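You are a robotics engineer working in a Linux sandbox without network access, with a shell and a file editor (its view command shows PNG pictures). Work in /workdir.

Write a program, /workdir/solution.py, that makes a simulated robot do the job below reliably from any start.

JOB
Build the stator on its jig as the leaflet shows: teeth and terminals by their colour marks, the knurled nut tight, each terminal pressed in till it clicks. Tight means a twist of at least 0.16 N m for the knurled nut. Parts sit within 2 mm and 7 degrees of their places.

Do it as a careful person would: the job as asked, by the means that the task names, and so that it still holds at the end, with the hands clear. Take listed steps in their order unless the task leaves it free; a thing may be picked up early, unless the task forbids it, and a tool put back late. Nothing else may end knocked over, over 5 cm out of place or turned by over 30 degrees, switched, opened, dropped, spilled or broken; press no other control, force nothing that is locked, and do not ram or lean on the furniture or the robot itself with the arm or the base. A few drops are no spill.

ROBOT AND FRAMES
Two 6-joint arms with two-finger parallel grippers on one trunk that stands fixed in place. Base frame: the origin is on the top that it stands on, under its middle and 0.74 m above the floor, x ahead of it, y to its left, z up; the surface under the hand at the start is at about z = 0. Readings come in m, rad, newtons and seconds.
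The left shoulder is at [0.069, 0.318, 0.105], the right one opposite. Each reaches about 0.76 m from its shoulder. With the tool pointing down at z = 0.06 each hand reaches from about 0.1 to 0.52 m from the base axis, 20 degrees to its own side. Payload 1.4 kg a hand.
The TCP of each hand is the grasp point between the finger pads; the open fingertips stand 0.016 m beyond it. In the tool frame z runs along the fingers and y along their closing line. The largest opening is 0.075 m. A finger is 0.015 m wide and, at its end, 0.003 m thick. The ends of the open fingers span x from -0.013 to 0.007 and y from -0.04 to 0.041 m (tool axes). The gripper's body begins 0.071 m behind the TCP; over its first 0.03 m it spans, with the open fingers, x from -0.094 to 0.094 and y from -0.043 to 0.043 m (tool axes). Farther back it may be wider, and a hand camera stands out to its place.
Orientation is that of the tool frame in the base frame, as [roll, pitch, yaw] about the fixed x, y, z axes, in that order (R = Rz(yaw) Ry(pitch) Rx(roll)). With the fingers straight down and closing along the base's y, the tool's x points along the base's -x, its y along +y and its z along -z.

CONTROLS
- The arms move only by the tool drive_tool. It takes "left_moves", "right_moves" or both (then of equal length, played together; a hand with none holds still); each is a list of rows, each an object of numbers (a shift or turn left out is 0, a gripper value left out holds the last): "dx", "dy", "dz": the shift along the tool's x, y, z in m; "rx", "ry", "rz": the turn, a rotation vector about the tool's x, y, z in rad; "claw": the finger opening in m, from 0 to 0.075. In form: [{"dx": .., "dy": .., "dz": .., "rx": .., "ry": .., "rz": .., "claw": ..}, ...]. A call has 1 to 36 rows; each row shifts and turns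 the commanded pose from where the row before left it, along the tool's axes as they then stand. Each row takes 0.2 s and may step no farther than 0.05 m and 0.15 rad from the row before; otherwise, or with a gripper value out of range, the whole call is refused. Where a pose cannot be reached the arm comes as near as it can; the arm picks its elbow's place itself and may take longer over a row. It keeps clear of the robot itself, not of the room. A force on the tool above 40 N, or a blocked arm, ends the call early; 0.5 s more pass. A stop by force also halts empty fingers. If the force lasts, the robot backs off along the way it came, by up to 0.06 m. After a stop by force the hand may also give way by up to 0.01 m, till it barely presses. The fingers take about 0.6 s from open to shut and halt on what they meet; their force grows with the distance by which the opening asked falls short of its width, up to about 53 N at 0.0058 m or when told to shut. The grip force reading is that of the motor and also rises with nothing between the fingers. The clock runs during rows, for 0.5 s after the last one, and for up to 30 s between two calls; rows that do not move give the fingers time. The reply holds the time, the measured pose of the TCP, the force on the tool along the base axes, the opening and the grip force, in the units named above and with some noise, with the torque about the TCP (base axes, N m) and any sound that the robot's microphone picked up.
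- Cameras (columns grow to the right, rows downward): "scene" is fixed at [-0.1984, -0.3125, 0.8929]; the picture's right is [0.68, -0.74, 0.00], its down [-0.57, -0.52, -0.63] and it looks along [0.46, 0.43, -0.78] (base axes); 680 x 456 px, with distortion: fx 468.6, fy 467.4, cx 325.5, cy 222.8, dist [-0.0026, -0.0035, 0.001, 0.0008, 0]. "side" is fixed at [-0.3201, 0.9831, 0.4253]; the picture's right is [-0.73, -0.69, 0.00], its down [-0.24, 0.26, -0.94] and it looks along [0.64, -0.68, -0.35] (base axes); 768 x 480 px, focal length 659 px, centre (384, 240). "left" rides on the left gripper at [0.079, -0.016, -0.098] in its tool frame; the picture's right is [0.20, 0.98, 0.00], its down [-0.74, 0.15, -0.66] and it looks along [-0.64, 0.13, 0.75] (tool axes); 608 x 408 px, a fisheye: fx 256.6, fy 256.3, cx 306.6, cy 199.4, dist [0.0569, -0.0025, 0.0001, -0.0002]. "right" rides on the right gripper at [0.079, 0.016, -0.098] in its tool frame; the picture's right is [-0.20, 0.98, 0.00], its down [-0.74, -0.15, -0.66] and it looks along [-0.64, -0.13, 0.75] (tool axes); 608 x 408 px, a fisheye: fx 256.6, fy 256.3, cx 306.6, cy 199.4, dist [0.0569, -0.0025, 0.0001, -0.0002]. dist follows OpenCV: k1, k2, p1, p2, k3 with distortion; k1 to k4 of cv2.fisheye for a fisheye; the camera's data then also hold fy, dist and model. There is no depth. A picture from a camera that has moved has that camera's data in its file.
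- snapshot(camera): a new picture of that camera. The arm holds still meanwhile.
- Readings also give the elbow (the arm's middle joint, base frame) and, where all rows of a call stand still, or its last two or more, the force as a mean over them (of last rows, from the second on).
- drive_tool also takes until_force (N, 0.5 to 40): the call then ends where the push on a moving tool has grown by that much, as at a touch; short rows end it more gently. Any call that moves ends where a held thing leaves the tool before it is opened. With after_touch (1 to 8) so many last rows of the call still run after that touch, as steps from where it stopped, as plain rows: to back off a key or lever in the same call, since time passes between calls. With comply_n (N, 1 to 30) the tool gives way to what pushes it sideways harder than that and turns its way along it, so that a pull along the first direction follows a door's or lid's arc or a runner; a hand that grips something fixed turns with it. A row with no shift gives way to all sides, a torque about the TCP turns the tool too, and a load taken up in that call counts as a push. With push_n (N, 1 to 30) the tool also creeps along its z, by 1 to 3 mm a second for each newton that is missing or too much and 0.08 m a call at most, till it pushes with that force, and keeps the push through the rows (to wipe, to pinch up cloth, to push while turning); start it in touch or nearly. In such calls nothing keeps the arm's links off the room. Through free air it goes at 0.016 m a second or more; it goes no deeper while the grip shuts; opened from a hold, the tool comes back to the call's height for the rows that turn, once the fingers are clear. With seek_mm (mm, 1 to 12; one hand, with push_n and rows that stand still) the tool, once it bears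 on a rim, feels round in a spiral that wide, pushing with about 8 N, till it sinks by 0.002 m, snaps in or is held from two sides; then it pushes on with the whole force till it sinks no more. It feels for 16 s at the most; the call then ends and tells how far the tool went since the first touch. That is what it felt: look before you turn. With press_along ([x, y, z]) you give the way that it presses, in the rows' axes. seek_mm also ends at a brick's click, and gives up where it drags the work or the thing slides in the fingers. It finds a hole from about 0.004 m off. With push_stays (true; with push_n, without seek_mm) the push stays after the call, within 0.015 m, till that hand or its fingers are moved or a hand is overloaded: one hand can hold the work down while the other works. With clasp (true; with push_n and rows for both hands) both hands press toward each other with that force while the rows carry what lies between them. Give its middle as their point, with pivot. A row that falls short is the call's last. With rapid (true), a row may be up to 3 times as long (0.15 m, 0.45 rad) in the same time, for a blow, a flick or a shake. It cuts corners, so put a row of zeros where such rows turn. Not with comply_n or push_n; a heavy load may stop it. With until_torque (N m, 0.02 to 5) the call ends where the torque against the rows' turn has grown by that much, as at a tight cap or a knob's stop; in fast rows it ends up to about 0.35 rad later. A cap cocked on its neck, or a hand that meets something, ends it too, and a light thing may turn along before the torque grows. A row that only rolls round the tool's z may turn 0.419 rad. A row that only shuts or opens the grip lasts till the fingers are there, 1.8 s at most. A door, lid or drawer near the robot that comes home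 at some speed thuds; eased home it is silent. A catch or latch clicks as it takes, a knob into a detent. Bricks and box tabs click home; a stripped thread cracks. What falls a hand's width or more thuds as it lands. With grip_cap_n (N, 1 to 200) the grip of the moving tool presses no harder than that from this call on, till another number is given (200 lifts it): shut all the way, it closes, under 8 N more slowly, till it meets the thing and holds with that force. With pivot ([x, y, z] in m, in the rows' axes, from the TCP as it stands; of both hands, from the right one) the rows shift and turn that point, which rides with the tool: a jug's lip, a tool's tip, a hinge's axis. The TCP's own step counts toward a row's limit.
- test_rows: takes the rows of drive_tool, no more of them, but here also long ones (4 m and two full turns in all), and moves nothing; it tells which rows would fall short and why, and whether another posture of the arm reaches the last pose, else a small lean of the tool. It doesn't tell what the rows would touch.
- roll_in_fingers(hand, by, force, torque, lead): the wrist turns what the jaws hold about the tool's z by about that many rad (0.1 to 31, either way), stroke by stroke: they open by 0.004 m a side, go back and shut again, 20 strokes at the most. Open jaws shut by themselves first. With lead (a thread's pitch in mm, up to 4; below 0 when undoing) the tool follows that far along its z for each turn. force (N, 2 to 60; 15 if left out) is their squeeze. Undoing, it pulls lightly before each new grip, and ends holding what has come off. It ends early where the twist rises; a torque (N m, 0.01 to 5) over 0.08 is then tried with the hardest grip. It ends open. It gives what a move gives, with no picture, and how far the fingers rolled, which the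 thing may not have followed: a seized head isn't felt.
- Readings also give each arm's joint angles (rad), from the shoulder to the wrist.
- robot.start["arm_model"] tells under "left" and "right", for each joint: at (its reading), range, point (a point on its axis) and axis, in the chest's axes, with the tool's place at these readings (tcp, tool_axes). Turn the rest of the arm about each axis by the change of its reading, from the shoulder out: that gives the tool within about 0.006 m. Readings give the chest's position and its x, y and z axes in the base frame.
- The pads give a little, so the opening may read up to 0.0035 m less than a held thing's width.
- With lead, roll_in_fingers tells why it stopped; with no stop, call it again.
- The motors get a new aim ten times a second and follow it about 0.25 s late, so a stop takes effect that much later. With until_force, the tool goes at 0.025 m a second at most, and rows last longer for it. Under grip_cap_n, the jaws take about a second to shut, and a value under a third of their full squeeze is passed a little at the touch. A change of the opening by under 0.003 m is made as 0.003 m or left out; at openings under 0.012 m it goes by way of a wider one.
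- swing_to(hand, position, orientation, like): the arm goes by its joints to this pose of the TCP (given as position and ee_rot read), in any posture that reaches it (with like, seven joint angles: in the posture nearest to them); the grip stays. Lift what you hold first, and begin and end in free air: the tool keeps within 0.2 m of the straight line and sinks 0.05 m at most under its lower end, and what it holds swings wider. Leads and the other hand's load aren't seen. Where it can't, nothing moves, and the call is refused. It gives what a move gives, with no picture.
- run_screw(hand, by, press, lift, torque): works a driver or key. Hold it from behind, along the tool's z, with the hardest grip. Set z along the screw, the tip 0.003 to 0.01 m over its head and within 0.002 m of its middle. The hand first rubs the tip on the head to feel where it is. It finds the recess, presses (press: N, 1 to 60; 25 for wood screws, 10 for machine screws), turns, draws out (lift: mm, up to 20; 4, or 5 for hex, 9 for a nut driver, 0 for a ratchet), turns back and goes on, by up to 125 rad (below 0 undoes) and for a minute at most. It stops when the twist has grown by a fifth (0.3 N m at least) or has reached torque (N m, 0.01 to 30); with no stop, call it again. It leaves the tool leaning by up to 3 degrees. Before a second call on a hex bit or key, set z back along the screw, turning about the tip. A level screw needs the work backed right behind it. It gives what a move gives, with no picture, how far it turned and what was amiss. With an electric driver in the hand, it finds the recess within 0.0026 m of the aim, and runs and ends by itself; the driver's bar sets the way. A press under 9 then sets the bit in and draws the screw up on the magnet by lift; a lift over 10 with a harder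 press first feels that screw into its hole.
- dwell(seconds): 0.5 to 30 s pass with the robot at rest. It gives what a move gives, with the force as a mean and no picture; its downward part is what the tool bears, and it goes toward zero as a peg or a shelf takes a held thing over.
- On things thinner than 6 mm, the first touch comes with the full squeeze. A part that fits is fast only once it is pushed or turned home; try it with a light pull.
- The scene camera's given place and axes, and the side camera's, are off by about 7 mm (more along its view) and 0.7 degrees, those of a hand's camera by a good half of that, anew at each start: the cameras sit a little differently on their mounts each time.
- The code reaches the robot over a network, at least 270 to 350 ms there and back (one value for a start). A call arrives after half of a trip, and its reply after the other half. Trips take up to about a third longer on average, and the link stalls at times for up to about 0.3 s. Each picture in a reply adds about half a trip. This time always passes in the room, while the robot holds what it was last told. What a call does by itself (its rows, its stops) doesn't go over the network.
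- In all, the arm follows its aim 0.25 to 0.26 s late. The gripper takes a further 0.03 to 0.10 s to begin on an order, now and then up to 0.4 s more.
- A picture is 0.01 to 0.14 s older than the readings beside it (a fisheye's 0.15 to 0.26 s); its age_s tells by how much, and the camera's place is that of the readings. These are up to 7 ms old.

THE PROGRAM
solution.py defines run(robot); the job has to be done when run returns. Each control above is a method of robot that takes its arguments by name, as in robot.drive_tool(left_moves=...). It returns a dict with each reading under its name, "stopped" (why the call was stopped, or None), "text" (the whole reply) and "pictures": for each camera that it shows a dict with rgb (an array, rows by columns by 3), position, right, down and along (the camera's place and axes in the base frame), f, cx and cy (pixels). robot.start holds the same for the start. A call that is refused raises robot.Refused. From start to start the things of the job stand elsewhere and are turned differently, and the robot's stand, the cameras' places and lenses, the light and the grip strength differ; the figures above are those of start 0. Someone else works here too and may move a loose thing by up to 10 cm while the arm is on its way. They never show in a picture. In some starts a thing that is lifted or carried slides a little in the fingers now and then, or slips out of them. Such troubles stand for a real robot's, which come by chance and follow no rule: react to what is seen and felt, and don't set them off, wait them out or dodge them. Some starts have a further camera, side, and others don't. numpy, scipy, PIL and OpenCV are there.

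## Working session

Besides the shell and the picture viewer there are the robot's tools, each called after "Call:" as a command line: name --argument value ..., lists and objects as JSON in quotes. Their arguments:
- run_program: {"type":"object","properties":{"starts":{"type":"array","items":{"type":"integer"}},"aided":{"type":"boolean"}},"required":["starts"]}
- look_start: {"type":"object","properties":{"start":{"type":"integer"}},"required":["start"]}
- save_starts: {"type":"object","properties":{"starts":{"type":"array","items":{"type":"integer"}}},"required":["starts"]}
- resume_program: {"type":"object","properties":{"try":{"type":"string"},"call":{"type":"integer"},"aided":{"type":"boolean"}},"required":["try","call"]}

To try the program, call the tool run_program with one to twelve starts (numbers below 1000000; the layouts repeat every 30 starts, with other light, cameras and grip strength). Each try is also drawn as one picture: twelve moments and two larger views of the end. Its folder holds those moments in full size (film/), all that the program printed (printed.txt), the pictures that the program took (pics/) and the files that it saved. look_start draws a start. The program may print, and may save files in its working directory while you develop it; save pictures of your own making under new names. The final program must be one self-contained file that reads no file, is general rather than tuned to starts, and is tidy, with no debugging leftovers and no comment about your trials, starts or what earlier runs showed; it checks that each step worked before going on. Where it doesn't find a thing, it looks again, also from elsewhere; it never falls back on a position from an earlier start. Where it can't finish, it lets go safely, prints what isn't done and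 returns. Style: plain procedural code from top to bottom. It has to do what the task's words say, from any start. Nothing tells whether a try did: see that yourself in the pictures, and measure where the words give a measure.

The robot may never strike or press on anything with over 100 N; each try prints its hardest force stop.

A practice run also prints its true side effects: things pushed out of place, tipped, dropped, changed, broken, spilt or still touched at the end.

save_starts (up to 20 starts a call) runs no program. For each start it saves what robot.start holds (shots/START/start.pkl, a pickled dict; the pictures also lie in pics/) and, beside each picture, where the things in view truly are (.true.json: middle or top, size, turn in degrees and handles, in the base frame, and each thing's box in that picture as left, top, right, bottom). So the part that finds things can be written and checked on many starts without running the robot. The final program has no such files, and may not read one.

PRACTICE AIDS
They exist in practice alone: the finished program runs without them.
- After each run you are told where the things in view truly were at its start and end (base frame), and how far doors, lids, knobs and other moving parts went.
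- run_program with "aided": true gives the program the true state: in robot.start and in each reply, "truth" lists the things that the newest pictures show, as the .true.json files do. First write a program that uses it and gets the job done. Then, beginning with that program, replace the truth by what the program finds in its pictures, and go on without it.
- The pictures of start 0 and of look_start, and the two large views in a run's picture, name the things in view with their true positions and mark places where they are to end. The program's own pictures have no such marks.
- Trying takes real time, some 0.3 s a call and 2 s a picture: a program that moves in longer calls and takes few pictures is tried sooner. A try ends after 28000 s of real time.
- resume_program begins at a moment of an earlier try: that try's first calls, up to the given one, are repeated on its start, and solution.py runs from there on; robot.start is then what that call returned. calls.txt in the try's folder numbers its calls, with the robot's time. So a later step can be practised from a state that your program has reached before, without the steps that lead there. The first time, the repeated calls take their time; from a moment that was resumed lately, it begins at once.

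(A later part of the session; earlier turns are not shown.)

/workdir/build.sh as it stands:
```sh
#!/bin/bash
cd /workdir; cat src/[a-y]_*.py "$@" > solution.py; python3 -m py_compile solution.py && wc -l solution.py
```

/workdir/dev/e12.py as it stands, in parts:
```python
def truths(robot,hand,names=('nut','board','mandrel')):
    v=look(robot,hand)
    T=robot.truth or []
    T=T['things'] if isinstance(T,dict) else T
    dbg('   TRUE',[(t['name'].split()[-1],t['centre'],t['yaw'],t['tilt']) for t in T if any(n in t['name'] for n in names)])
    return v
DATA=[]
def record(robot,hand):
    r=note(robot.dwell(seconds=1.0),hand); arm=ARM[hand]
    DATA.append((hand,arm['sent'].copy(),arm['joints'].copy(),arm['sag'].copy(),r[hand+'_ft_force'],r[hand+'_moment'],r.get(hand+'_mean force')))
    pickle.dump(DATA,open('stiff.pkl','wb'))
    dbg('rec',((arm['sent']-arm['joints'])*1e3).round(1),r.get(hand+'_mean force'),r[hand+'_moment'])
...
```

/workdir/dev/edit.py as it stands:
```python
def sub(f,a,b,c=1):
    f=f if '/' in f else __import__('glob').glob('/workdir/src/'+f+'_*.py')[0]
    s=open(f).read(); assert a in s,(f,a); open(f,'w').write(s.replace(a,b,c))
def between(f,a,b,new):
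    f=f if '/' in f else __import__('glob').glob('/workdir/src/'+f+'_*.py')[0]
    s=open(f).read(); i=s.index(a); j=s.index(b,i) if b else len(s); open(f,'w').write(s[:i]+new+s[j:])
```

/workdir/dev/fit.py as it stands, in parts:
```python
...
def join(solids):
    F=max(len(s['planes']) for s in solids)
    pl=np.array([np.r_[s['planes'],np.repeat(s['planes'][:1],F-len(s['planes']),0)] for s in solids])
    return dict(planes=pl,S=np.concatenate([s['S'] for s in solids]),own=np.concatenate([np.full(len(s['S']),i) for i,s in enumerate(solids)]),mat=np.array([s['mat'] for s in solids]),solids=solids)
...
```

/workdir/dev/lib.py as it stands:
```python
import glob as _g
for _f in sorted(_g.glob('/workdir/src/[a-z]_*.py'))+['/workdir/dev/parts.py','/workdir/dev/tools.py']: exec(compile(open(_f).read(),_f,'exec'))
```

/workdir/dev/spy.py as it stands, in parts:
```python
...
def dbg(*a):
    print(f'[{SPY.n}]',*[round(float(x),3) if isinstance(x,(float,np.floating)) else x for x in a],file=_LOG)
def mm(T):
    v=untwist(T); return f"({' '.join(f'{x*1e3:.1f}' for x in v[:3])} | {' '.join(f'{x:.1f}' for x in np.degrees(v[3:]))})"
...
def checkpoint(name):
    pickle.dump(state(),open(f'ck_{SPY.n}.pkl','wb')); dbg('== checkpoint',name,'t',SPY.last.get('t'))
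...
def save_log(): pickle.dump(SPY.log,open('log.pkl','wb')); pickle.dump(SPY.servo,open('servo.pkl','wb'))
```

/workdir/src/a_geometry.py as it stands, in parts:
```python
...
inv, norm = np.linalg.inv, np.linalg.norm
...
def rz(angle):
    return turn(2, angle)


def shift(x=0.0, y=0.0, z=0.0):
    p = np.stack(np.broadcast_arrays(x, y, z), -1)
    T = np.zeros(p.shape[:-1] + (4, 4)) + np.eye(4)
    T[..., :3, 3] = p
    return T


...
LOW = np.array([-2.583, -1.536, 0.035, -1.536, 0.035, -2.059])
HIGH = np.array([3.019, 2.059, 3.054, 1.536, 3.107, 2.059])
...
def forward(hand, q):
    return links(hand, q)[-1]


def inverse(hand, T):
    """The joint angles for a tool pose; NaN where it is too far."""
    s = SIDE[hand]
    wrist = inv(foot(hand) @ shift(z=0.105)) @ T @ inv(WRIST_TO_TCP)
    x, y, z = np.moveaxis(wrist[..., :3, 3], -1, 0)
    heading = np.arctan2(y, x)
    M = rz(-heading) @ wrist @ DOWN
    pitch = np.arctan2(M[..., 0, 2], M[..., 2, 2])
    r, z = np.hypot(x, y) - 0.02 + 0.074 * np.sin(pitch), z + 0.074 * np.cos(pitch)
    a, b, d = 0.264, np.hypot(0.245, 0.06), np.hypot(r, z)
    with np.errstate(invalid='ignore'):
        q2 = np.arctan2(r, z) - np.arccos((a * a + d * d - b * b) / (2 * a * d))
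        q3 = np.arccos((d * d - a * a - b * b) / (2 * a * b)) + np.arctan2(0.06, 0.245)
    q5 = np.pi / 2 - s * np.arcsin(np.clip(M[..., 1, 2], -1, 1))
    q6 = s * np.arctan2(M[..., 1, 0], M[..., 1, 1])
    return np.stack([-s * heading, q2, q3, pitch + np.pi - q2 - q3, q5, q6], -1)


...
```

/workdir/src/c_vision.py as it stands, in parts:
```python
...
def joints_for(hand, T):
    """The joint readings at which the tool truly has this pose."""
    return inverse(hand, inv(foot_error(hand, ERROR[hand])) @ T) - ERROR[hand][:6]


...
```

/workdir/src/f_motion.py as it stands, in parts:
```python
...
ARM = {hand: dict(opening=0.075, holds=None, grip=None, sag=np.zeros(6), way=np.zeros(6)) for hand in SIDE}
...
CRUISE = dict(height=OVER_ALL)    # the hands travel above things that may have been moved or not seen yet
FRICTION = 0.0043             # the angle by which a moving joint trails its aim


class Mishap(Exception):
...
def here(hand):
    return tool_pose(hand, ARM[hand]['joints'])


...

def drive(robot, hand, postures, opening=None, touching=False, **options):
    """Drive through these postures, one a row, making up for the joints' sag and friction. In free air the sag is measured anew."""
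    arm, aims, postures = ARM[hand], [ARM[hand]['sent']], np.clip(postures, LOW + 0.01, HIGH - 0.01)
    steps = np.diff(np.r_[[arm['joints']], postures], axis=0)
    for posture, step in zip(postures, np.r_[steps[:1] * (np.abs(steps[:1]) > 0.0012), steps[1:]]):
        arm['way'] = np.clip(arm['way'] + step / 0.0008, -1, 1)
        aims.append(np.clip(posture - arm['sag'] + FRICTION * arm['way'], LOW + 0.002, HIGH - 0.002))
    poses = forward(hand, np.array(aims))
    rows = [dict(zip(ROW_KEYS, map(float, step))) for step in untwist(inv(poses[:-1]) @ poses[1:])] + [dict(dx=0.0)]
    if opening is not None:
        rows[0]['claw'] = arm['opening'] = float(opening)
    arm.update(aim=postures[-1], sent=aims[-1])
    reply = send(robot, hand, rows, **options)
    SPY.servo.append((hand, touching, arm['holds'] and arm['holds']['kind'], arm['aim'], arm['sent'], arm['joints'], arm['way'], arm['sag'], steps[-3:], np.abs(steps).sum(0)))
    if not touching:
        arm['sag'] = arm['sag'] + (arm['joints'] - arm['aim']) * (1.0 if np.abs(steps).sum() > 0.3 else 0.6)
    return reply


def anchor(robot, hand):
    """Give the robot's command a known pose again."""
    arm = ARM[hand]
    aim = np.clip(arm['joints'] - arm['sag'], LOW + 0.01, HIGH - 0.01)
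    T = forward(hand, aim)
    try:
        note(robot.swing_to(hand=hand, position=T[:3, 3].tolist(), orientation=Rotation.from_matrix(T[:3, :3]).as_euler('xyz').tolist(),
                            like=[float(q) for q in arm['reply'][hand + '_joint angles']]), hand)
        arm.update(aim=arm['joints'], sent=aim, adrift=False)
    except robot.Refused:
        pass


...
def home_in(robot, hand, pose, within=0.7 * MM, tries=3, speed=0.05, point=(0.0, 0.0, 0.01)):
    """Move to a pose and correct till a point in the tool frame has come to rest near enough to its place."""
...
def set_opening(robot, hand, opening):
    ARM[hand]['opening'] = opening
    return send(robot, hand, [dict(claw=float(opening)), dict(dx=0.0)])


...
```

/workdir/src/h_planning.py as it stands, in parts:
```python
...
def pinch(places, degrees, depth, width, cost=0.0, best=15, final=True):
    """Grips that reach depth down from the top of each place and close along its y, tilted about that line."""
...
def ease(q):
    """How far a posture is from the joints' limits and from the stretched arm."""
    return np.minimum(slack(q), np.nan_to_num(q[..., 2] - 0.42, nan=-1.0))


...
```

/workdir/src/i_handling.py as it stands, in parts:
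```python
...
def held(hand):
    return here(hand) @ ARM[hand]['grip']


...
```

```bash
cd /workdir && python3 - <<'E'
exec(open('/workdir/dev/edit.py').read())
sub('a','''def inverse(hand, T):''','''def jacobian(hand, q):
    """For each joint, how the tool shifts and turns with it, in base axes."""
    T, moved = forward(hand, q), forward(hand, q + 1e-5 * np.eye(6))
    return np.c_[moved[:, :3, 3] - T[:3, 3], Rotation.from_matrix(moved[:, :3, :3] @ T[:3, :3].T).as_rotvec()] / 1e-5


def inverse(hand, T):''')
sub('f','''FRICTION = 0.0043             # the angle by which a moving joint trails its aim
''','''FRICTION = 0.0043                 # the angle by which a moving joint trails its aim
STIFFNESS = np.array([80, 80, 80, 10, 10, 10])    # of the joints, in N m per rad
''')
sub('f',"opening=None, touching=False, **options):","opening=None, touching=False, push=np.zeros(6), **options):")
sub('f',"""making up for the joints' sag and friction. In free air the sag is measured anew.""","""making up for the joints' sag and friction. In free air the sag is measured anew.
    push: the force and torque that the tool is to exert, for all rows or for each.""")
sub('f',"for posture, step in zip(postures, np.r_[steps[:1] * (np.abs(steps[:1]) > 0.0012), steps[1:]]):","for posture, step, load in zip(postures, np.r_[steps[:1] * (np.abs(steps[:1]) > 0.0012), steps[1:]], np.resize(push, postures.shape)):")
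sub('f',"aims.append(np.clip(posture - arm['sag'] + FRICTION * arm['way'], LOW + 0.002, HIGH - 0.002))","lead = FRICTION * arm['way'] - arm['sag'] + jacobian(hand, posture) @ load / STIFFNESS\n        aims.append(np.clip(posture + lead, LOW + 0.002, HIGH - 0.002))")
sub('f','''def anchor(robot, hand):''','''def exerted(hand):
    """The force and torque that the tool exerts, from how far the joints stay behind their command."""
    arm = ARM[hand]
    return np.linalg.solve(jacobian(hand, arm['joints']), STIFFNESS * (arm['sent'] + arm['sag'] - FRICTION * arm['way'] - arm['joints']))


def anchor(robot, hand):''')
s=open('dev/e12.py').read()
s=s[:s.index("        record(robot,hand)\n        for d")]+'''        axis=shift(*held(hand)[:2,3]); a=0
        def about(a): return axis@rz(-a)@inv(axis)@tool
        for F in (0,8,16,24):
            W=np.array([0,0,-F,0,0,0.])
            drive(robot,hand,np.tile(joints_for(hand,about(a)),(5,1)),touching=True,push=np.outer(np.linspace(max(F-8,0)/max(F,1),1,5),W))
            dbg('F',F,mm(inv(about(a))@here(hand)),exerted(hand).round(2))
            for k in range(3):
                r=drive(robot,hand,joints_for(hand,about(a+np.linspace(0.05,0.25,5))),touching=True,push=W); a+=0.25
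                dbg('  ',round(a,2),mm(inv(about(a))@here(hand)),exerted(hand).round(2),r[hand+'_ft_force'],r[hand+'_moment'],r['text'].split('chest axes')[1][60:])
            truths(robot,hand)
        drive(robot,hand,np.tile(joints_for(hand,about(a)),(5,1)),touching=True,push=np.outer(np.linspace(1,0,5),W))
        truths(robot,hand)
        arm['holds']=None; set_opening(robot,hand,0.041); truths(robot,hand)
    except Exception:
        import traceback; dbg(traceback.format_exc())
    finally: save_log()
'''
open('dev/e13.py','w').write(s)
E
./build.sh dev/spy.py dev/e13.py
```

```text
1689 solution.py
```

Call:
resume_program --try "018_start0" --call 551 --aided true

```text
start 0: the program ran to its end; ended at 1101 s after 26 calls; force stops 0; side effects: none; picture: runs/020_start0/film.png
truly, at the start (base frame, m): red wound tooth middle [0.349, 0.102, 0.031], turned -34.0 degrees; red wound tooth middle [0.156, 0.506, 0.031], turned -48.0 degrees; yellow wound tooth middle [0.073, 0.072, 0.031], turned -67.0 degrees; yellow wound tooth middle [0.341, 0.345, 0.031], turned 34.0 degrees; blue wound tooth middle [0.482, 0.086, 0.031], turned 68.0 degrees; blue wound tooth middle [0.455, 0.284, 0.031], turned 31.0 degrees; red wound tooth middle [0.454, 0.381, 0.031], turned 131.0 degrees; red wound tooth middle [0.522, -0.056, 0.031], turned -151.0 degrees; yellow wound tooth middle [0.169, 0.434, 0.031], turned -169.0 degrees; yellow wound tooth middle [0.328, 0.014, 0.031], turned 7.0 degrees; blue wound tooth middle [0.461, 0.336, 0.031], turned -91.0 degrees; blue wound tooth middle [0.411, 0.129, 0.031], turned -113.0 degrees; stator sleeve middle [0.381, 0.62, 0.015], turned 32.0 degrees; centring mandrel middle [0.448, 0.461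, 0.041], turned -89.0 degrees; connection board middle [0.417, -0.02, 0.008], turned -85.0 degrees; knurled nut middle [0.341, -0.177, 0.01], turned -69.0 degrees
truly, at the end (base frame, m): red wound tooth middle [0.261, 0.254, 0.046], turned 135.0 degrees; red wound tooth middle [0.3, 0.185, 0.046], turned -75.0 degrees; yellow wound tooth middle [0.25, 0.215, 0.046], turned -165.0 degrees; blue wound tooth middle [0.32, 0.254, 0.046], turned 45.0 degrees; blue wound tooth middle [0.301, 0.265, 0.046], turned 75.0 degrees; red wound tooth middle [0.279, 0.265, 0.046], turned 105.0 degrees; red wound tooth middle [0.319, 0.195, 0.046], turned -45.0 degrees; yellow wound tooth middle [0.25, 0.236, 0.046], turned 164.0 degrees; blue wound tooth middle [0.279, 0.185, 0.046], turned -105.0 degrees; blue wound tooth middle [0.261, 0.196, 0.046], turned -135.0 degrees; stator sleeve middle [0.29, 0.224, 0.039], turned -88.0 degrees; centring mandrel middle [0.29, 0.224, 0.065], turned -16.0 degrees; connection board middle [0.29, 0.224, 0.084], turned -51.0 degrees; knurled nut middle [0.29, 0.224, 0.102], turned -21.0 degrees; red terminal middle [0.253, -0.217, 0.006], turned 165.0 degrees; yellow terminal middle [0.173, -0.036, 0.006], turned -37.0 degrees
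```

```bash
cd /workdir && cat runs/020_start0/debug.txt | grep -v "call dwell" | cut -c1-200
```

```text
[552] resumed (np.float64(0.02312501305661249), '/workdir/runs/018_start0/ck_551.pkl')
[553]    TRUE [('mandrel', [0.29, 0.224, 0.065], 137.0, 0), ('board', [0.29, 0.224, 0.084], 101.0, 0), ('nut', [0.29, 0.224, 0.102], 142.0, 0)]
[554] F 0 (-0.1 -0.2 0.2 | -0.2 0.0 -0.4) [-1.21 -0.2  -0.46  0.01 -0.31  0.01]
[555]    0.25 (-1.0 -0.5 0.1 | -0.1 0.0 -0.6) [-0.95 -0.99 -0.42  0.13 -0.23 -0.03] [-1.2, -0.2, 0.1] [-0.09, 0.01, 0.08] 
[556]    0.5 (0.8 0.6 -0.1 | -0.2 0.2 -0.0) [ 0.12  0.43 -0.06 -0.06 -0.01 -0.02] [-1.4, -0.1, -0.2] [0.0, -0.07, 0.02] 
[557]    0.75 (0.7 -1.2 0.0 | -0.1 0.3 -0.1) [-3.52  1.22 -1.75 -0.28 -0.84  0.14] [-1.0, 0.6, 0.1] [-0.04, -0.03, 0.06] 
[558]    TRUE [('mandrel', [0.291, 0.224, 0.065], 94.0, 0), ('board', [0.291, 0.224, 0.084], 58.0, 0), ('nut', [0.291, 0.224, 0.102], 99.0, 0)]
[559] F 8 (-1.3 -0.1 0.6 | 0.0 -0.2 0.1) [-0.32 -0.72 -7.65  0.11 -0.04  0.03]
[560]    1.0 (0.1 0.1 0.6 | 0.1 0.1 -0.5) [ 2.04 -1.02 -6.38  0.28  0.47 -0.16] [0.4, -1.3, 7.0] [0.15, 0.11, 0.09] , 1.0]]
[561]    1.25 (-0.7 -1.2 0.8 | 0.0 -0.1 -0.5) [-0.21  0.78 -7.53 -0.13 -0.03 -0.07] [0.2, 0.6, 7.7] [-0.02, -0.02, 0.1] , 1.0]]
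[562]    1.5 (-0.2 -1.0 0.7 | 0.2 -0.1 -0.6) [ 1.72  0.11 -6.58  0.05  0.39 -0.13] [-1.7, 1.0, 7.2] [-0.07, -0.02, 0.1] , 1.0]]
[563]    TRUE [('mandrel', [0.29, 0.224, 0.065], 53.0, 0), ('board', [0.29, 0.224, 0.084], 17.0, 0), ('nut', [0.29, 0.224, 0.102], 57.0, 0)]
[564] F 16 (-0.7 -0.8 1.2 | -0.1 -0.1 -0.2) [ -0.09   1.01 -15.25  -0.18  -0.02  -0.01]
[565]    1.75 (-1.0 -1.0 1.0 | 0.2 -0.0 -1.0) [ -0.29   0.07 -15.34   0.01  -0.06  -0.15] [-0.4, 0.4, 15.4] [0.09, -0.03, 0.19] , 1.0]]
[566]    2.0 (-1.2 -1.6 1.1 | 0.3 -0.1 -1.1) [ -0.8    0.7  -15.6   -0.1   -0.18  -0.16] [-1.7, 0.0, 14.0] [0.01, 0.07, 0.14] , 1.0]]
[567]    2.25 (-1.7 -1.6 1.1 | 0.5 -0.1 -1.0) [ -1.99   0.99 -16.28  -0.15  -0.45  -0.15] [0.2, 0.0, 16.3] [0.0, -0.09, 0.17] , 1.0]]
[568]    TRUE [('mandrel', [0.29, 0.224, 0.065], 17.0, 0), ('board', [0.29, 0.223, 0.084], -19.0, 0), ('nut', [0.29, 0.224, 0.102], 14.0, 0)]
[569] F 24 (-1.6 -1.5 1.6 | 0.4 -0.3 -0.9) [  0.42   0.3  -22.66  -0.02   0.1   -0.13]
[570]    2.5 (-1.9 -1.7 3.5 | 0.5 -0.5 -1.1) [  2.81  -0.93 -19.98   0.25   0.65  -0.15] [-0.4, 0.1, 20.0] [0.0, -0.06, 0.21] , 1.0]]
[571]    2.75 (-2.5 -1.3 4.1 | 0.5 -0.4 -1.3) [  0.02   0.58 -21.11  -0.08   0.04  -0.19] [0.8, 0.4, 21.0] [-0.05, 0.01, 0.14] , 1.0]]
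[572]    3.0 (-2.0 -0.9 4.4 | 0.7 -0.6 -1.1) [ -0.13  -0.65 -20.83   0.15   0.04  -0.17] [-0.1, 0.0, 21.4] [0.03, -0.05, 0.17] , 1.0]]
[573]    TRUE [('mandrel', [0.29, 0.224, 0.065], -14.0, 0), ('board', [0.29, 0.224, 0.084], -50.0, 0), ('nut', [0.29, 0.224, 0.102], -19.0, 0)]
[575]    TRUE [('mandrel', [0.29, 0.224, 0.065], -16.0, 0), ('board', [0.29, 0.223, 0.084], -51.0, 0), ('nut', [0.29, 0.224, 0.102], -21.0, 0)]
[577]    TRUE [('mandrel', [0.29, 0.224, 0.065], -16.0, 0), ('board', [0.29, 0.224, 0.084], -51.0, 0), ('nut', [0.29, 0.224, 0.102], -21.0, 0)]
```

```bash
cd /workdir && python3 - <<'E'
s=open('dev/e13.py').read()
s=s.replace("        axis=shift(*held(hand)[:2,3]); a=0\n","""        axis=shift(*held(hand)[:2,3]); a=0; nut=arm['holds']; arm['holds']=None; set_opening(robot,hand,0.041)
        tool=shift(z=-0.0075)@tool; home_in(robot,hand,tool); set_opening(robot,hand,0.0); arm['holds']=nut; dbg(mm(tool),arm['width'])
""").replace("(0,8,16,24)","(16,24,30,35)")
open('dev/e13.py','w').write(s)
E
./build.sh dev/spy.py dev/e13.py
```

```text
1690 solution.py
```

Call:
resume_program --try "018_start0" --call 551 --aided true

```text
start 0: the program ran to its end; ended at 1105 s after 29 calls; force stops 0; side effects: none; picture: runs/021_start0/film.png
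truly, at the start (base frame, m): red wound tooth middle [0.349, 0.102, 0.031], turned -34.0 degrees; red wound tooth middle [0.156, 0.506, 0.031], turned -48.0 degrees; yellow wound tooth middle [0.073, 0.072, 0.031], turned -67.0 degrees; yellow wound tooth middle [0.341, 0.345, 0.031], turned 34.0 degrees; blue wound tooth middle [0.482, 0.086, 0.031], turned 68.0 degrees; blue wound tooth middle [0.455, 0.284, 0.031], turned 31.0 degrees; red wound tooth middle [0.454, 0.381, 0.031], turned 131.0 degrees; red wound tooth middle [0.522, -0.056, 0.031], turned -151.0 degrees; yellow wound tooth middle [0.169, 0.434, 0.031], turned -169.0 degrees; yellow wound tooth middle [0.328, 0.014, 0.031], turned 7.0 degrees; blue wound tooth middle [0.461, 0.336, 0.031], turned -91.0 degrees; blue wound tooth middle [0.411, 0.129, 0.031], turned -113.0 degrees; stator sleeve middle [0.381, 0.62, 0.015], turned 32.0 degrees; centring mandrel middle [0.448, 0.461, 0.041], turned -89.0 degrees; connection board middle [0.417, -0.02, 0.008], turned -85.0 degrees; knurled nut middle [0.341, -0.177, 0.01], turned -69.0 degrees
truly, at the end (base frame, m): red wound tooth middle [0.261, 0.254, 0.046], turned 135.0 degrees; red wound tooth middle [0.3, 0.185, 0.046], turned -75.0 degrees; yellow wound tooth middle [0.25, 0.215, 0.046], turned -165.0 degrees; blue wound tooth middle [0.32, 0.254, 0.046], turned 45.0 degrees; blue wound tooth middle [0.301, 0.265, 0.046], turned 75.0 degrees; red wound tooth middle [0.279, 0.265, 0.046], turned 105.0 degrees; red wound tooth middle [0.319, 0.195, 0.046], turned -45.0 degrees; yellow wound tooth middle [0.25, 0.236, 0.046], turned 164.0 degrees; blue wound tooth middle [0.279, 0.185, 0.046], turned -105.0 degrees; blue wound tooth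 middle [0.261, 0.196, 0.046], turned -135.0 degrees; stator sleeve middle [0.29, 0.224, 0.039], turned -88.0 degrees; centring mandrel middle [0.29, 0.225, 0.065], turned 0.0 degrees; connection board middle [0.291, 0.224, 0.084], turned -36.0 degrees; knurled nut middle [0.29, 0.225, 0.102], turned -14.0 degrees; red terminal middle [0.253, -0.217, 0.006], turned 165.0 degrees; yellow terminal middle [0.173, -0.036, 0.006], turned -37.0 degrees
```

```bash
cd /workdir && cat runs/021_start0/debug.txt | grep -v "call dwell" | cut -c1-200
```

```text
[552] resumed (np.float64(0.02312501305661249), '/workdir/runs/018_start0/ck_551.pkl')
[553]    TRUE [('mandrel', [0.29, 0.224, 0.065], 137.0, 0), ('board', [0.29, 0.224, 0.084], 101.0, 0), ('nut', [0.29, 0.224, 0.102], 142.0, 0)]
[555]    home [0.3 0.5 0.1]
[556] (295.4 230.0 114.8 | -137.7 115.1 0.9) 0.029
[557] F 16 (-1.2 0.5 1.2 | 0.1 -0.5 0.0) [  1.86   0.38 -14.51  -0.04   0.47  -0.1 ]
[558]    0.25 (-2.1 -1.3 1.3 | -0.3 -0.4 -1.0) [ -3.28  -0.49 -16.78  -0.03  -0.77   0.01] [-1.1, -0.1, 13.7] [-0.09, -0.11, 0.13] , 1.0]]
[559]    0.5 (-0.5 -0.5 1.3 | -0.2 -0.1 -0.8) [  0.16   0.4  -14.99  -0.04   0.05  -0.15] [-1.9, 1.2, 13.7] [-0.13, -0.07, 0.18] , 1.0]]
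[560]    0.75 (-1.1 -1.0 1.4 | -0.0 -0.2 -1.2) [  0.59   0.22 -14.67  -0.     0.15  -0.21] [-0.2, 0.6, 14.3] [0.0, 0.09, 0.13] , 1.0]]
[561]    TRUE [('mandrel', [0.291, 0.224, 0.065], 103.0, 0), ('board', [0.291, 0.224, 0.084], 67.0, 0), ('nut', [0.291, 0.224, 0.102], 101.0, 0)]
[562] F 24 (-2.6 -0.5 1.7 | -0.0 -0.5 -1.1) [  0.97  -0.92 -22.29   0.18   0.26  -0.21]
[563]    1.0 (-1.8 -1.3 2.3 | -0.3 -0.4 -1.1) [ -0.94   1.08 -22.8   -0.21  -0.2   -0.13] [-0.5, 0.2, 23.1] [0.12, -0.06, 0.27] , 1.0]]
[564]    1.25 (-2.0 -1.3 2.8 | -0.1 -0.2 -1.3) [ -0.27   0.57 -22.01  -0.08  -0.05  -0.19] [-1.0, 0.3, 19.5] [0.03, 0.02, 0.17] , 1.0]]
[565]    1.5 (-2.7 -0.8 3.7 | -0.1 -0.3 -1.2) [  0.07  -0.03 -21.11   0.04   0.04  -0.19] [-2.5, -0.8, 18.4] [0.13, -0.06, 0.3] , 1.0]]
[566]    TRUE [('mandrel', [0.291, 0.224, 0.065], 70.0, 0), ('board', [0.291, 0.224, 0.084], 34.0, 0), ('nut', [0.291, 0.224, 0.102], 64.0, 0)]
[567] F 30 (-2.9 -0.7 4.1 | -0.4 -0.4 -0.9) [ -0.07   0.8  -27.    -0.12  -0.    -0.13]
[568]    1.75 (-3.6 -0.7 6.8 | -0.3 -0.1 -1.6) [ -1.52   0.79 -25.54  -0.14  -0.32  -0.23] [-0.6, 0.5, 23.7] [-0.04, -0.04, 0.22] , 1.0]]
[569]    2.0 (-3.9 -0.0 6.9 | 0.0 0.1 -1.5) [ -2.84   0.26 -25.91  -0.08  -0.6   -0.22] [-1.5, -1.0, 24.0] [0.15, -0.05, 0.38] , 1.0]]
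[570]    2.25 (-3.7 -0.5 6.7 | 0.2 -0.3 -1.5) [  0.29   0.12 -24.76  -0.02   0.11  -0.24] [0.7, 1.2, 24.2] [-0.06, -0.16, 0.26] , 1.0]]
[571]    TRUE [('mandrel', [0.291, 0.225, 0.065], 39.0, 0), ('board', [0.292, 0.224, 0.084], 4.0, 0), ('nut', [0.291, 0.225, 0.102], 29.0, 0)]
[572] F 35 (-3.4 -0.0 8.3 | 0.1 -0.0 -1.2) [ -0.23   0.35 -28.78  -0.09  -0.01  -0.2 ]
[573]    2.5 (-2.4 -0.8 9.4 | 0.5 -0.0 -1.6) [  2.09  -0.59 -26.96   0.09   0.55  -0.24] [0.4, 0.2, 27.0] [0.01, -0.01, 0.24] , 1.0]]
[574]    2.75 (-2.9 -1.2 9.4 | 0.7 -0.2 -1.3) [  1.72   0.33 -27.23  -0.09   0.5   -0.18] [2.1, 0.6, 29.1] [0.04, 0.02, 0.23] , 1.0]]
[575]    3.0 (-3.2 -1.4 10.1 | 1.1 -0.4 -1.6) [ -0.32   0.86 -27.62  -0.22   0.09  -0.26] [2.0, 0.6, 28.2] [-0.01, 0.02, 0.18] , 1.0]]
[576]    TRUE [('mandrel', [0.291, 0.224, 0.065], 1.0, 0), ('board', [0.291, 0.224, 0.084], -35.0, 0), ('nut', [0.291, 0.224, 0.102], -12.0, 0)]
[578]    TRUE [('mandrel', [0.29, 0.225, 0.065], 0.0, 0), ('board', [0.291, 0.224, 0.084], -36.0, 0), ('nut', [0.29, 0.225, 0.102], -14.0, 0)]
[580]    TRUE [('mandrel', [0.29, 0.225, 0.065], 0.0, 0), ('board', [0.291, 0.224, 0.084], -36.0, 0), ('nut', [0.29, 0.225, 0.102], -14.0, 0)]
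```

```bash
cd /workdir && for r in runs/013_start* runs/010_start*; do echo $r $(grep " shut " $r/debug.txt | awk '{print $4}' | head -14 | tr '\n' ' '); done; grep -h "PLAN" runs/013_start1/debug.txt | head -5; tail -3 runs/013_start1/debug.txt | cut -c1-200
```

```text
runs/013_start0 53.0 52.9 53.4 53.3 53.1 52.9 53.0 53.1 53.0 52.7 53.2 53.3 53.6
runs/013_start1 59.0 58.9 59.5 58.8 59.2 58.9 58.8 58.6 58.9
runs/013_start2 57.5 57.9 58.4 58.0 58.0 58.7 58.3 57.8 57.5 58.0 57.6 58.0 58.4 57.9
runs/013_start5 56.1 56.3 55.9 56.3 55.8 56.6 55.5 56.2 55.8 56.2 55.9 56.2
runs/013_start9 51.0 50.8 50.5 51.2 50.4 51.0 51.2 50.9 50.8 51.2 50.7 39.6 50.7 51.4
runs/010_start0 53.2
runs/010_start2 57.6 58.1
[67] PLAN left red tooth [0.119 0.421 0.031] up 7 1 [0.248 0.26  0.015]
[89] PLAN left red tooth [0.131 0.487 0.03 ] up 6 2 [0.304 0.205 0.015]
[108] PLAN left red tooth [0.399 0.271 0.03 ] up 7 0 [0.266 0.27  0.015]
[128] PLAN left red tooth [ 0.447 -0.043  0.03 ] up 45 None [0.13 0.47 0.  ]
[148] PLAN left red tooth [0.13  0.466 0.033] up 2 0 [0.286 0.194 0.015]
[243] load 0 [0.31 0.3 ] [0.46 0.46] (-0.1 0.1 -0.0 | 0.1 -0.1 -0.1)
[243] FAILED
[243] END t 447.9
```

```bash
cd /workdir && cat > t36.py <<'E'
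exec(open('/workdir/dev/lib.py').read())
for xy in [(0.295,0),(0.24,0),(0.27,0.05),(0.295,0.1),(0.24,0.12),(0.295,0.23),(0.24,0.235)]:
    out=[]
    for tilt in (0,8,15,22,30):
        g=pinch(shift(z=0.0204)[None],[tilt],0.011,0.029)[0]['tool']
        a=np.arange(-np.pi,np.pi,0.05); head=np.arctan2(xy[1]-0.3,xy[0]-0.06)
        q=inverse('left',shift(*xy,0.0912)@rz(head+a)@g); ok=ease(q)>0.06
        runs=np.split(a,np.nonzero(np.diff(ok))[0]+1); oks=np.split(ok,np.nonzero(np.diff(ok))[0]+1)
        out.append(f"{tilt}:"+",".join(f"{r[0]:.1f}..{r[-1]:.1f}" for r,o in zip(runs,oks) if o[0]))
    print(xy,out)
E
python3 t36.py
python3 - <<'E'
s=open('/workdir/dev/e12.py').read()
s=s[:s.index("        record(robot,hand)\n        for d")]+'''        axis=shift(*held(hand)[:2,3]); nut=arm['holds']; tool=shift(z=-0.005)@tool; robot.loud=True
        def about(a): return axis@rz(-a)@inv(axis)@tool
        W=np.array([0,0,-15,0,0,0.])
        for k in range(3):
            arm['holds']=None; set_opening(robot,hand,0.041); truths(robot,hand)
            if arm['adrift']: anchor(robot,hand)
            if k: drive(robot,hand,joints_for(hand,about(np.linspace(a,0,25))))
            home_in(robot,hand,tool); set_opening(robot,hand,0.0); arm['holds']=nut
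            drive(robot,hand,np.tile(joints_for(hand,about(0)),(4,1)),touching=True,push=np.outer(np.linspace(0.25,1,4),W))
            r=drive(robot,hand,joints_for(hand,about(np.linspace(0.04,2.75,34))),touching=True,push=W,until_torque=0.06)
            a=-np.arctan2(*(here(hand)@inv(tool))[[1,0],0])
            dbg('  ',round(a,2),mm(inv(about(a))@here(hand)),exerted(hand).round(2),r[hand+'_ft_force'],r[hand+'_moment'],r['stopped'])
            truths(robot,hand)
            if r['stopped']: 
                r=robot.dwell(seconds=1); dbg(r[hand+'_mean force']); checkpoint('stop')
            drive(robot,hand,np.tile(joints_for(hand,about(a)),(3,1)),touching=True,push=np.outer(np.linspace(0.6,0,3),W)*(not r['stopped']))
    except Exception:
        import traceback; dbg(traceback.format_exc())
    finally: save_log()
'''
open('/workdir/dev/e14.py','w').write(s)
E
./build.sh dev/spy.py dev/e14.py
```

```text
(0.295, 0) ['0:-2.1..-0.3,0.3..2.1', '8:-2.0..2.0', '15:-1.8..1.8', '22:-1.6..1.7', '30:-1.5..1.6']
(0.24, 0) ['0:-2.1..2.1', '8:-2.0..2.0', '15:-1.9..2.0', '22:-1.7..1.8', '30:-1.6..1.6']
(0.27, 0.05) ['0:-2.1..2.1', '8:-2.0..2.0', '15:-1.9..2.0', '22:-1.8..1.8', '30:-1.7..1.7']
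(0.295, 0.1) ['0:-2.1..2.1', '8:-2.0..2.0', '15:-1.9..2.0', '22:-1.8..1.9', '30:-1.7..1.7']
(0.24, 0.12) ['0:-2.1..2.1', '8:-2.0..2.1', '15:-1.9..2.0', '22:-1.8..1.9', '30:-1.7..1.7']
(0.295, 0.23) ['0:-2.1..2.2', '8:-2.0..2.1', '15:-1.9..2.0', '22:-1.8..1.9', '30:-1.7..1.7']
(0.24, 0.235) ['0:-2.2..2.2', '8:-2.0..2.1', '15:-1.9..2.0', '22:-1.8..1.8', '30:-1.6..1.6']
1692 solution.py
```

Call:
resume_program --try "018_start0" --call 515 --aided true

```text
start 0: the program ran to its end; ended at 1033 s after 33 calls; force stops 0; side effects: st nut is still touched; picture: runs/022_start0/film.png
truly, at the start (base frame, m): red wound tooth middle [0.349, 0.102, 0.031], turned -34.0 degrees; red wound tooth middle [0.156, 0.506, 0.031], turned -48.0 degrees; yellow wound tooth middle [0.073, 0.072, 0.031], turned -67.0 degrees; yellow wound tooth middle [0.341, 0.345, 0.031], turned 34.0 degrees; blue wound tooth middle [0.482, 0.086, 0.031], turned 68.0 degrees; blue wound tooth middle [0.455, 0.284, 0.031], turned 31.0 degrees; red wound tooth middle [0.454, 0.381, 0.031], turned 131.0 degrees; red wound tooth middle [0.522, -0.056, 0.031], turned -151.0 degrees; yellow wound tooth middle [0.169, 0.434, 0.031], turned -169.0 degrees; yellow wound tooth middle [0.328, 0.014, 0.031], turned 7.0 degrees; blue wound tooth middle [0.461, 0.336, 0.031], turned -91.0 degrees; blue wound tooth middle [0.411, 0.129, 0.031], turned -113.0 degrees; stator sleeve middle [0.381, 0.62, 0.015], turned 32.0 degrees; centring mandrel middle [0.448, 0.461, 0.041], turned -89.0 degrees; connection board middle [0.417, -0.02, 0.008], turned -85.0 degrees; knurled nut middle [0.341, -0.177, 0.01], turned -69.0 degrees
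truly, at the end (base frame, m): red wound tooth middle [0.261, 0.254, 0.046], turned 135.0 degrees; red wound tooth middle [0.301, 0.185, 0.046], turned -75.0 degrees; yellow wound tooth middle [0.33, 0.214, 0.046], turned -15.0 degrees; yellow wound tooth middle [0.25, 0.215, 0.046], turned -165.0 degrees; blue wound tooth middle [0.319, 0.254, 0.046], turned 44.0 degrees; blue wound tooth middle [0.3, 0.264, 0.046], turned 74.0 degrees; red wound tooth middle [0.279, 0.265, 0.046], turned 105.0 degrees; red wound tooth middle [0.32, 0.196, 0.046], turned -45.0 degrees; yellow wound tooth middle [0.25, 0.236, 0.046], turned 164.0 degrees; blue wound tooth middle [0.279, 0.185, 0.046], turned -105.0 degrees; blue wound tooth middle [0.261, 0.196, 0.046], turned -135.0 degrees; stator sleeve middle [0.29, 0.224, 0.039], turned -88.0 degrees; centring mandrel middle [0.29, 0.223, 0.065], turned -69.0 degrees; connection board middle [0.289, 0.223, 0.084], turned -105.0 degrees; knurled nut middle [0.29, 0.223, 0.103], turned 149.0 degrees; red terminal middle [0.253, -0.217, 0.006], turned 165.0 degrees
```

```bash
cd /workdir && cat runs/022_start0/debug.txt | grep -v "call dwell\|home" | cut -c1-260
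```

```text
[516] resumed (np.float64(0.019868241182936477), '/workdir/runs/018_start0/ck_515.pkl')
[517]    TRUE [('mandrel', [0.29, 0.224, 0.065], -70.0, 0), ('board', [0.289, 0.223, 0.084], -106.0, 0), ('nut', [0.29, 0.224, 0.103], -24.0, 0)]
[518]   call drive_tool left {} t 968.6 F [0.9, -0.8, -0.2] w 0.042 {}
[519]    TRUE [('mandrel', [0.29, 0.224, 0.065], -70.0, 0), ('board', [0.289, 0.223, 0.084], -106.0, 0), ('nut', [0.29, 0.224, 0.103], -24.0, 0)]
[520]   call drive_tool left {} t 970.5 F [-0.6, 0.3, 1.0] w 0.042 {}
[521]   call drive_tool left {} t 972.0 F [-0.2, 0.7, 0.6] w 0.042 {}
[522]   call drive_tool left {} t 973.5 F [-1.1, 1.0, 0.9] w 0.029 {}
[523]   call drive_tool left {} t 975.3 F [0.9, -1.5, 15.0] w 0.029 {}
[524]   call drive_tool left {'until_torque': 0.06} t 989.6 F [3.1, -0.4, 14.4] w 0.029 {}
[524]    2.75 (-2.3 -1.1 2.2 | 0.4 -0.5 -0.0) [  0.38   0.32 -13.38   0.01   0.08  -0.02] [3.1, -0.4, 14.4] [0.04, 0.08, 0.02] None
[525]    TRUE [('mandrel', [0.29, 0.224, 0.065], -71.0, 0), ('board', [0.289, 0.223, 0.084], -106.0, 0), ('nut', [0.29, 0.224, 0.103], 178.0, 0)]
[526]   call drive_tool left {} t 991.8 F [0.3, 0.6, -2.7] w 0.029 {}
[527]   call drive_tool left {} t 993.2 F [0.0, -0.2, -0.5] w 0.041 {}
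[528]    TRUE [('mandrel', [0.29, 0.224, 0.065], -71.0, 0), ('board', [0.289, 0.223, 0.084], -106.0, 0), ('nut', [0.29, 0.224, 0.103], 178.0, 0)]
[529]   call drive_tool left {} t 999.8 F [0.6, -0.1, 0.3] w 0.041 {}
[530]   call drive_tool left {} t 1001.3 F [1.2, 0.0, 0.2] w 0.041 {}
[531]   call drive_tool left {} t 1002.8 F [-1.5, 1.2, -1.0] w 0.041 {}
[532]   call drive_tool left {} t 1004.2 F [-1.0, 0.1, -0.1] w 0.029 {}
[533]   call drive_tool left {} t 1006.0 F [-1.4, -1.7, 10.6] w 0.029 {}
[534]   call drive_tool left {'until_torque': 0.06} t 1007.7 F [0.5, -0.6, -0.2] w 0.029 {'stopped': 'stopped in row 3 (left hand): the torque grew by the amount asked; the commanded pose is now the measured one', 'stopped in row 3 (left hand)': 'the torque gr
[534]    0.13 (-0.1 -0.0 -0.1 | -0.2 0.3 0.0) [ 3.8   1.02  1.36  0.03  0.86 -0.2 ] [0.5, -0.6, -0.2] [-0.02, -0.06, -0.03] stopped in row 3 (left hand): the torque grew by the amount asked; the commanded pose is now the measured one
[535]    TRUE [('mandrel', [0.29, 0.224, 0.065], -70.0, 0), ('board', [0.289, 0.223, 0.084], -106.0, 0), ('nut', [0.29, 0.224, 0.103], 170.0, 0)]
[536] [0.11, -0.76, 0.67]
[536] == checkpoint stop t 1010.1
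[537]   call drive_tool left {} t 1011.7 F [4.0, 1.3, 0.3] w 0.029 {}
[538]   call drive_tool left {} t 1013.2 F [1.4, -0.1, 0.3] w 0.042 {}
[539]    TRUE [('mandrel', [0.29, 0.224, 0.065], -70.0, 0), ('board', [0.289, 0.223, 0.084], -106.0, 0), ('nut', [0.29, 0.224, 0.103], 170.0, 0)]
[540]   call swing_to left {'hand': 'left', 'position': [0.2916537879538548, 0.22041338188819018, 0.11748449759134189], 'orientation': [3.126805118449618, -0.017010638660440502, -1.5230083018350893], 'like': [0.141, -0.138, 0.0, 1.99, 1.307, 1.557, 1.754]} t 1
[541]   call drive_tool left {} t 1020.9 F [4.9, 1.5, 2.3] w 0.042 {}
[542]   call drive_tool left {} t 1022.4 F [0.1, 1.1, -0.1] w 0.042 {}
[543]   call drive_tool left {} t 1024.0 F [-1.7, -0.4, 0.3] w 0.029 {}
[544]   call drive_tool left {} t 1025.8 F [0.6, -0.7, 16.0] w 0.029 {}
[545]   call drive_tool left {'until_torque': 0.06} t 1028.8 F [0.9, -1.0, 0.0] w 0.029 {'stopped': 'stopped in row 6 (left hand): the torque grew by the amount asked; the commanded pose is now the measured one', 'stopped in row 6 (left hand)': 'the torque gre
[545]    0.37 (0.0 0.1 -0.7 | 0.1 0.2 -0.0) [ 1.94  0.94  0.48 -0.04  0.4  -0.07] [0.9, -1.0, 0.0] [-0.07, 0.03, -0.01] stopped in row 6 (left hand): the torque grew by the amount asked; the commanded pose is now the measured one
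[546]    TRUE [('mandrel', [0.29, 0.224, 0.065], -69.0, 0), ('board', [0.289, 0.223, 0.084], -105.0, 0), ('nut', [0.29, 0.224, 0.103], 149.0, 0)]
[547] [0.39, 0.03, 1.07]
[547] == checkpoint stop t 1031.2
[548]   call drive_tool left {} t 1032.8 F [1.5, 1.9, 2.5] w 0.029 {}
```

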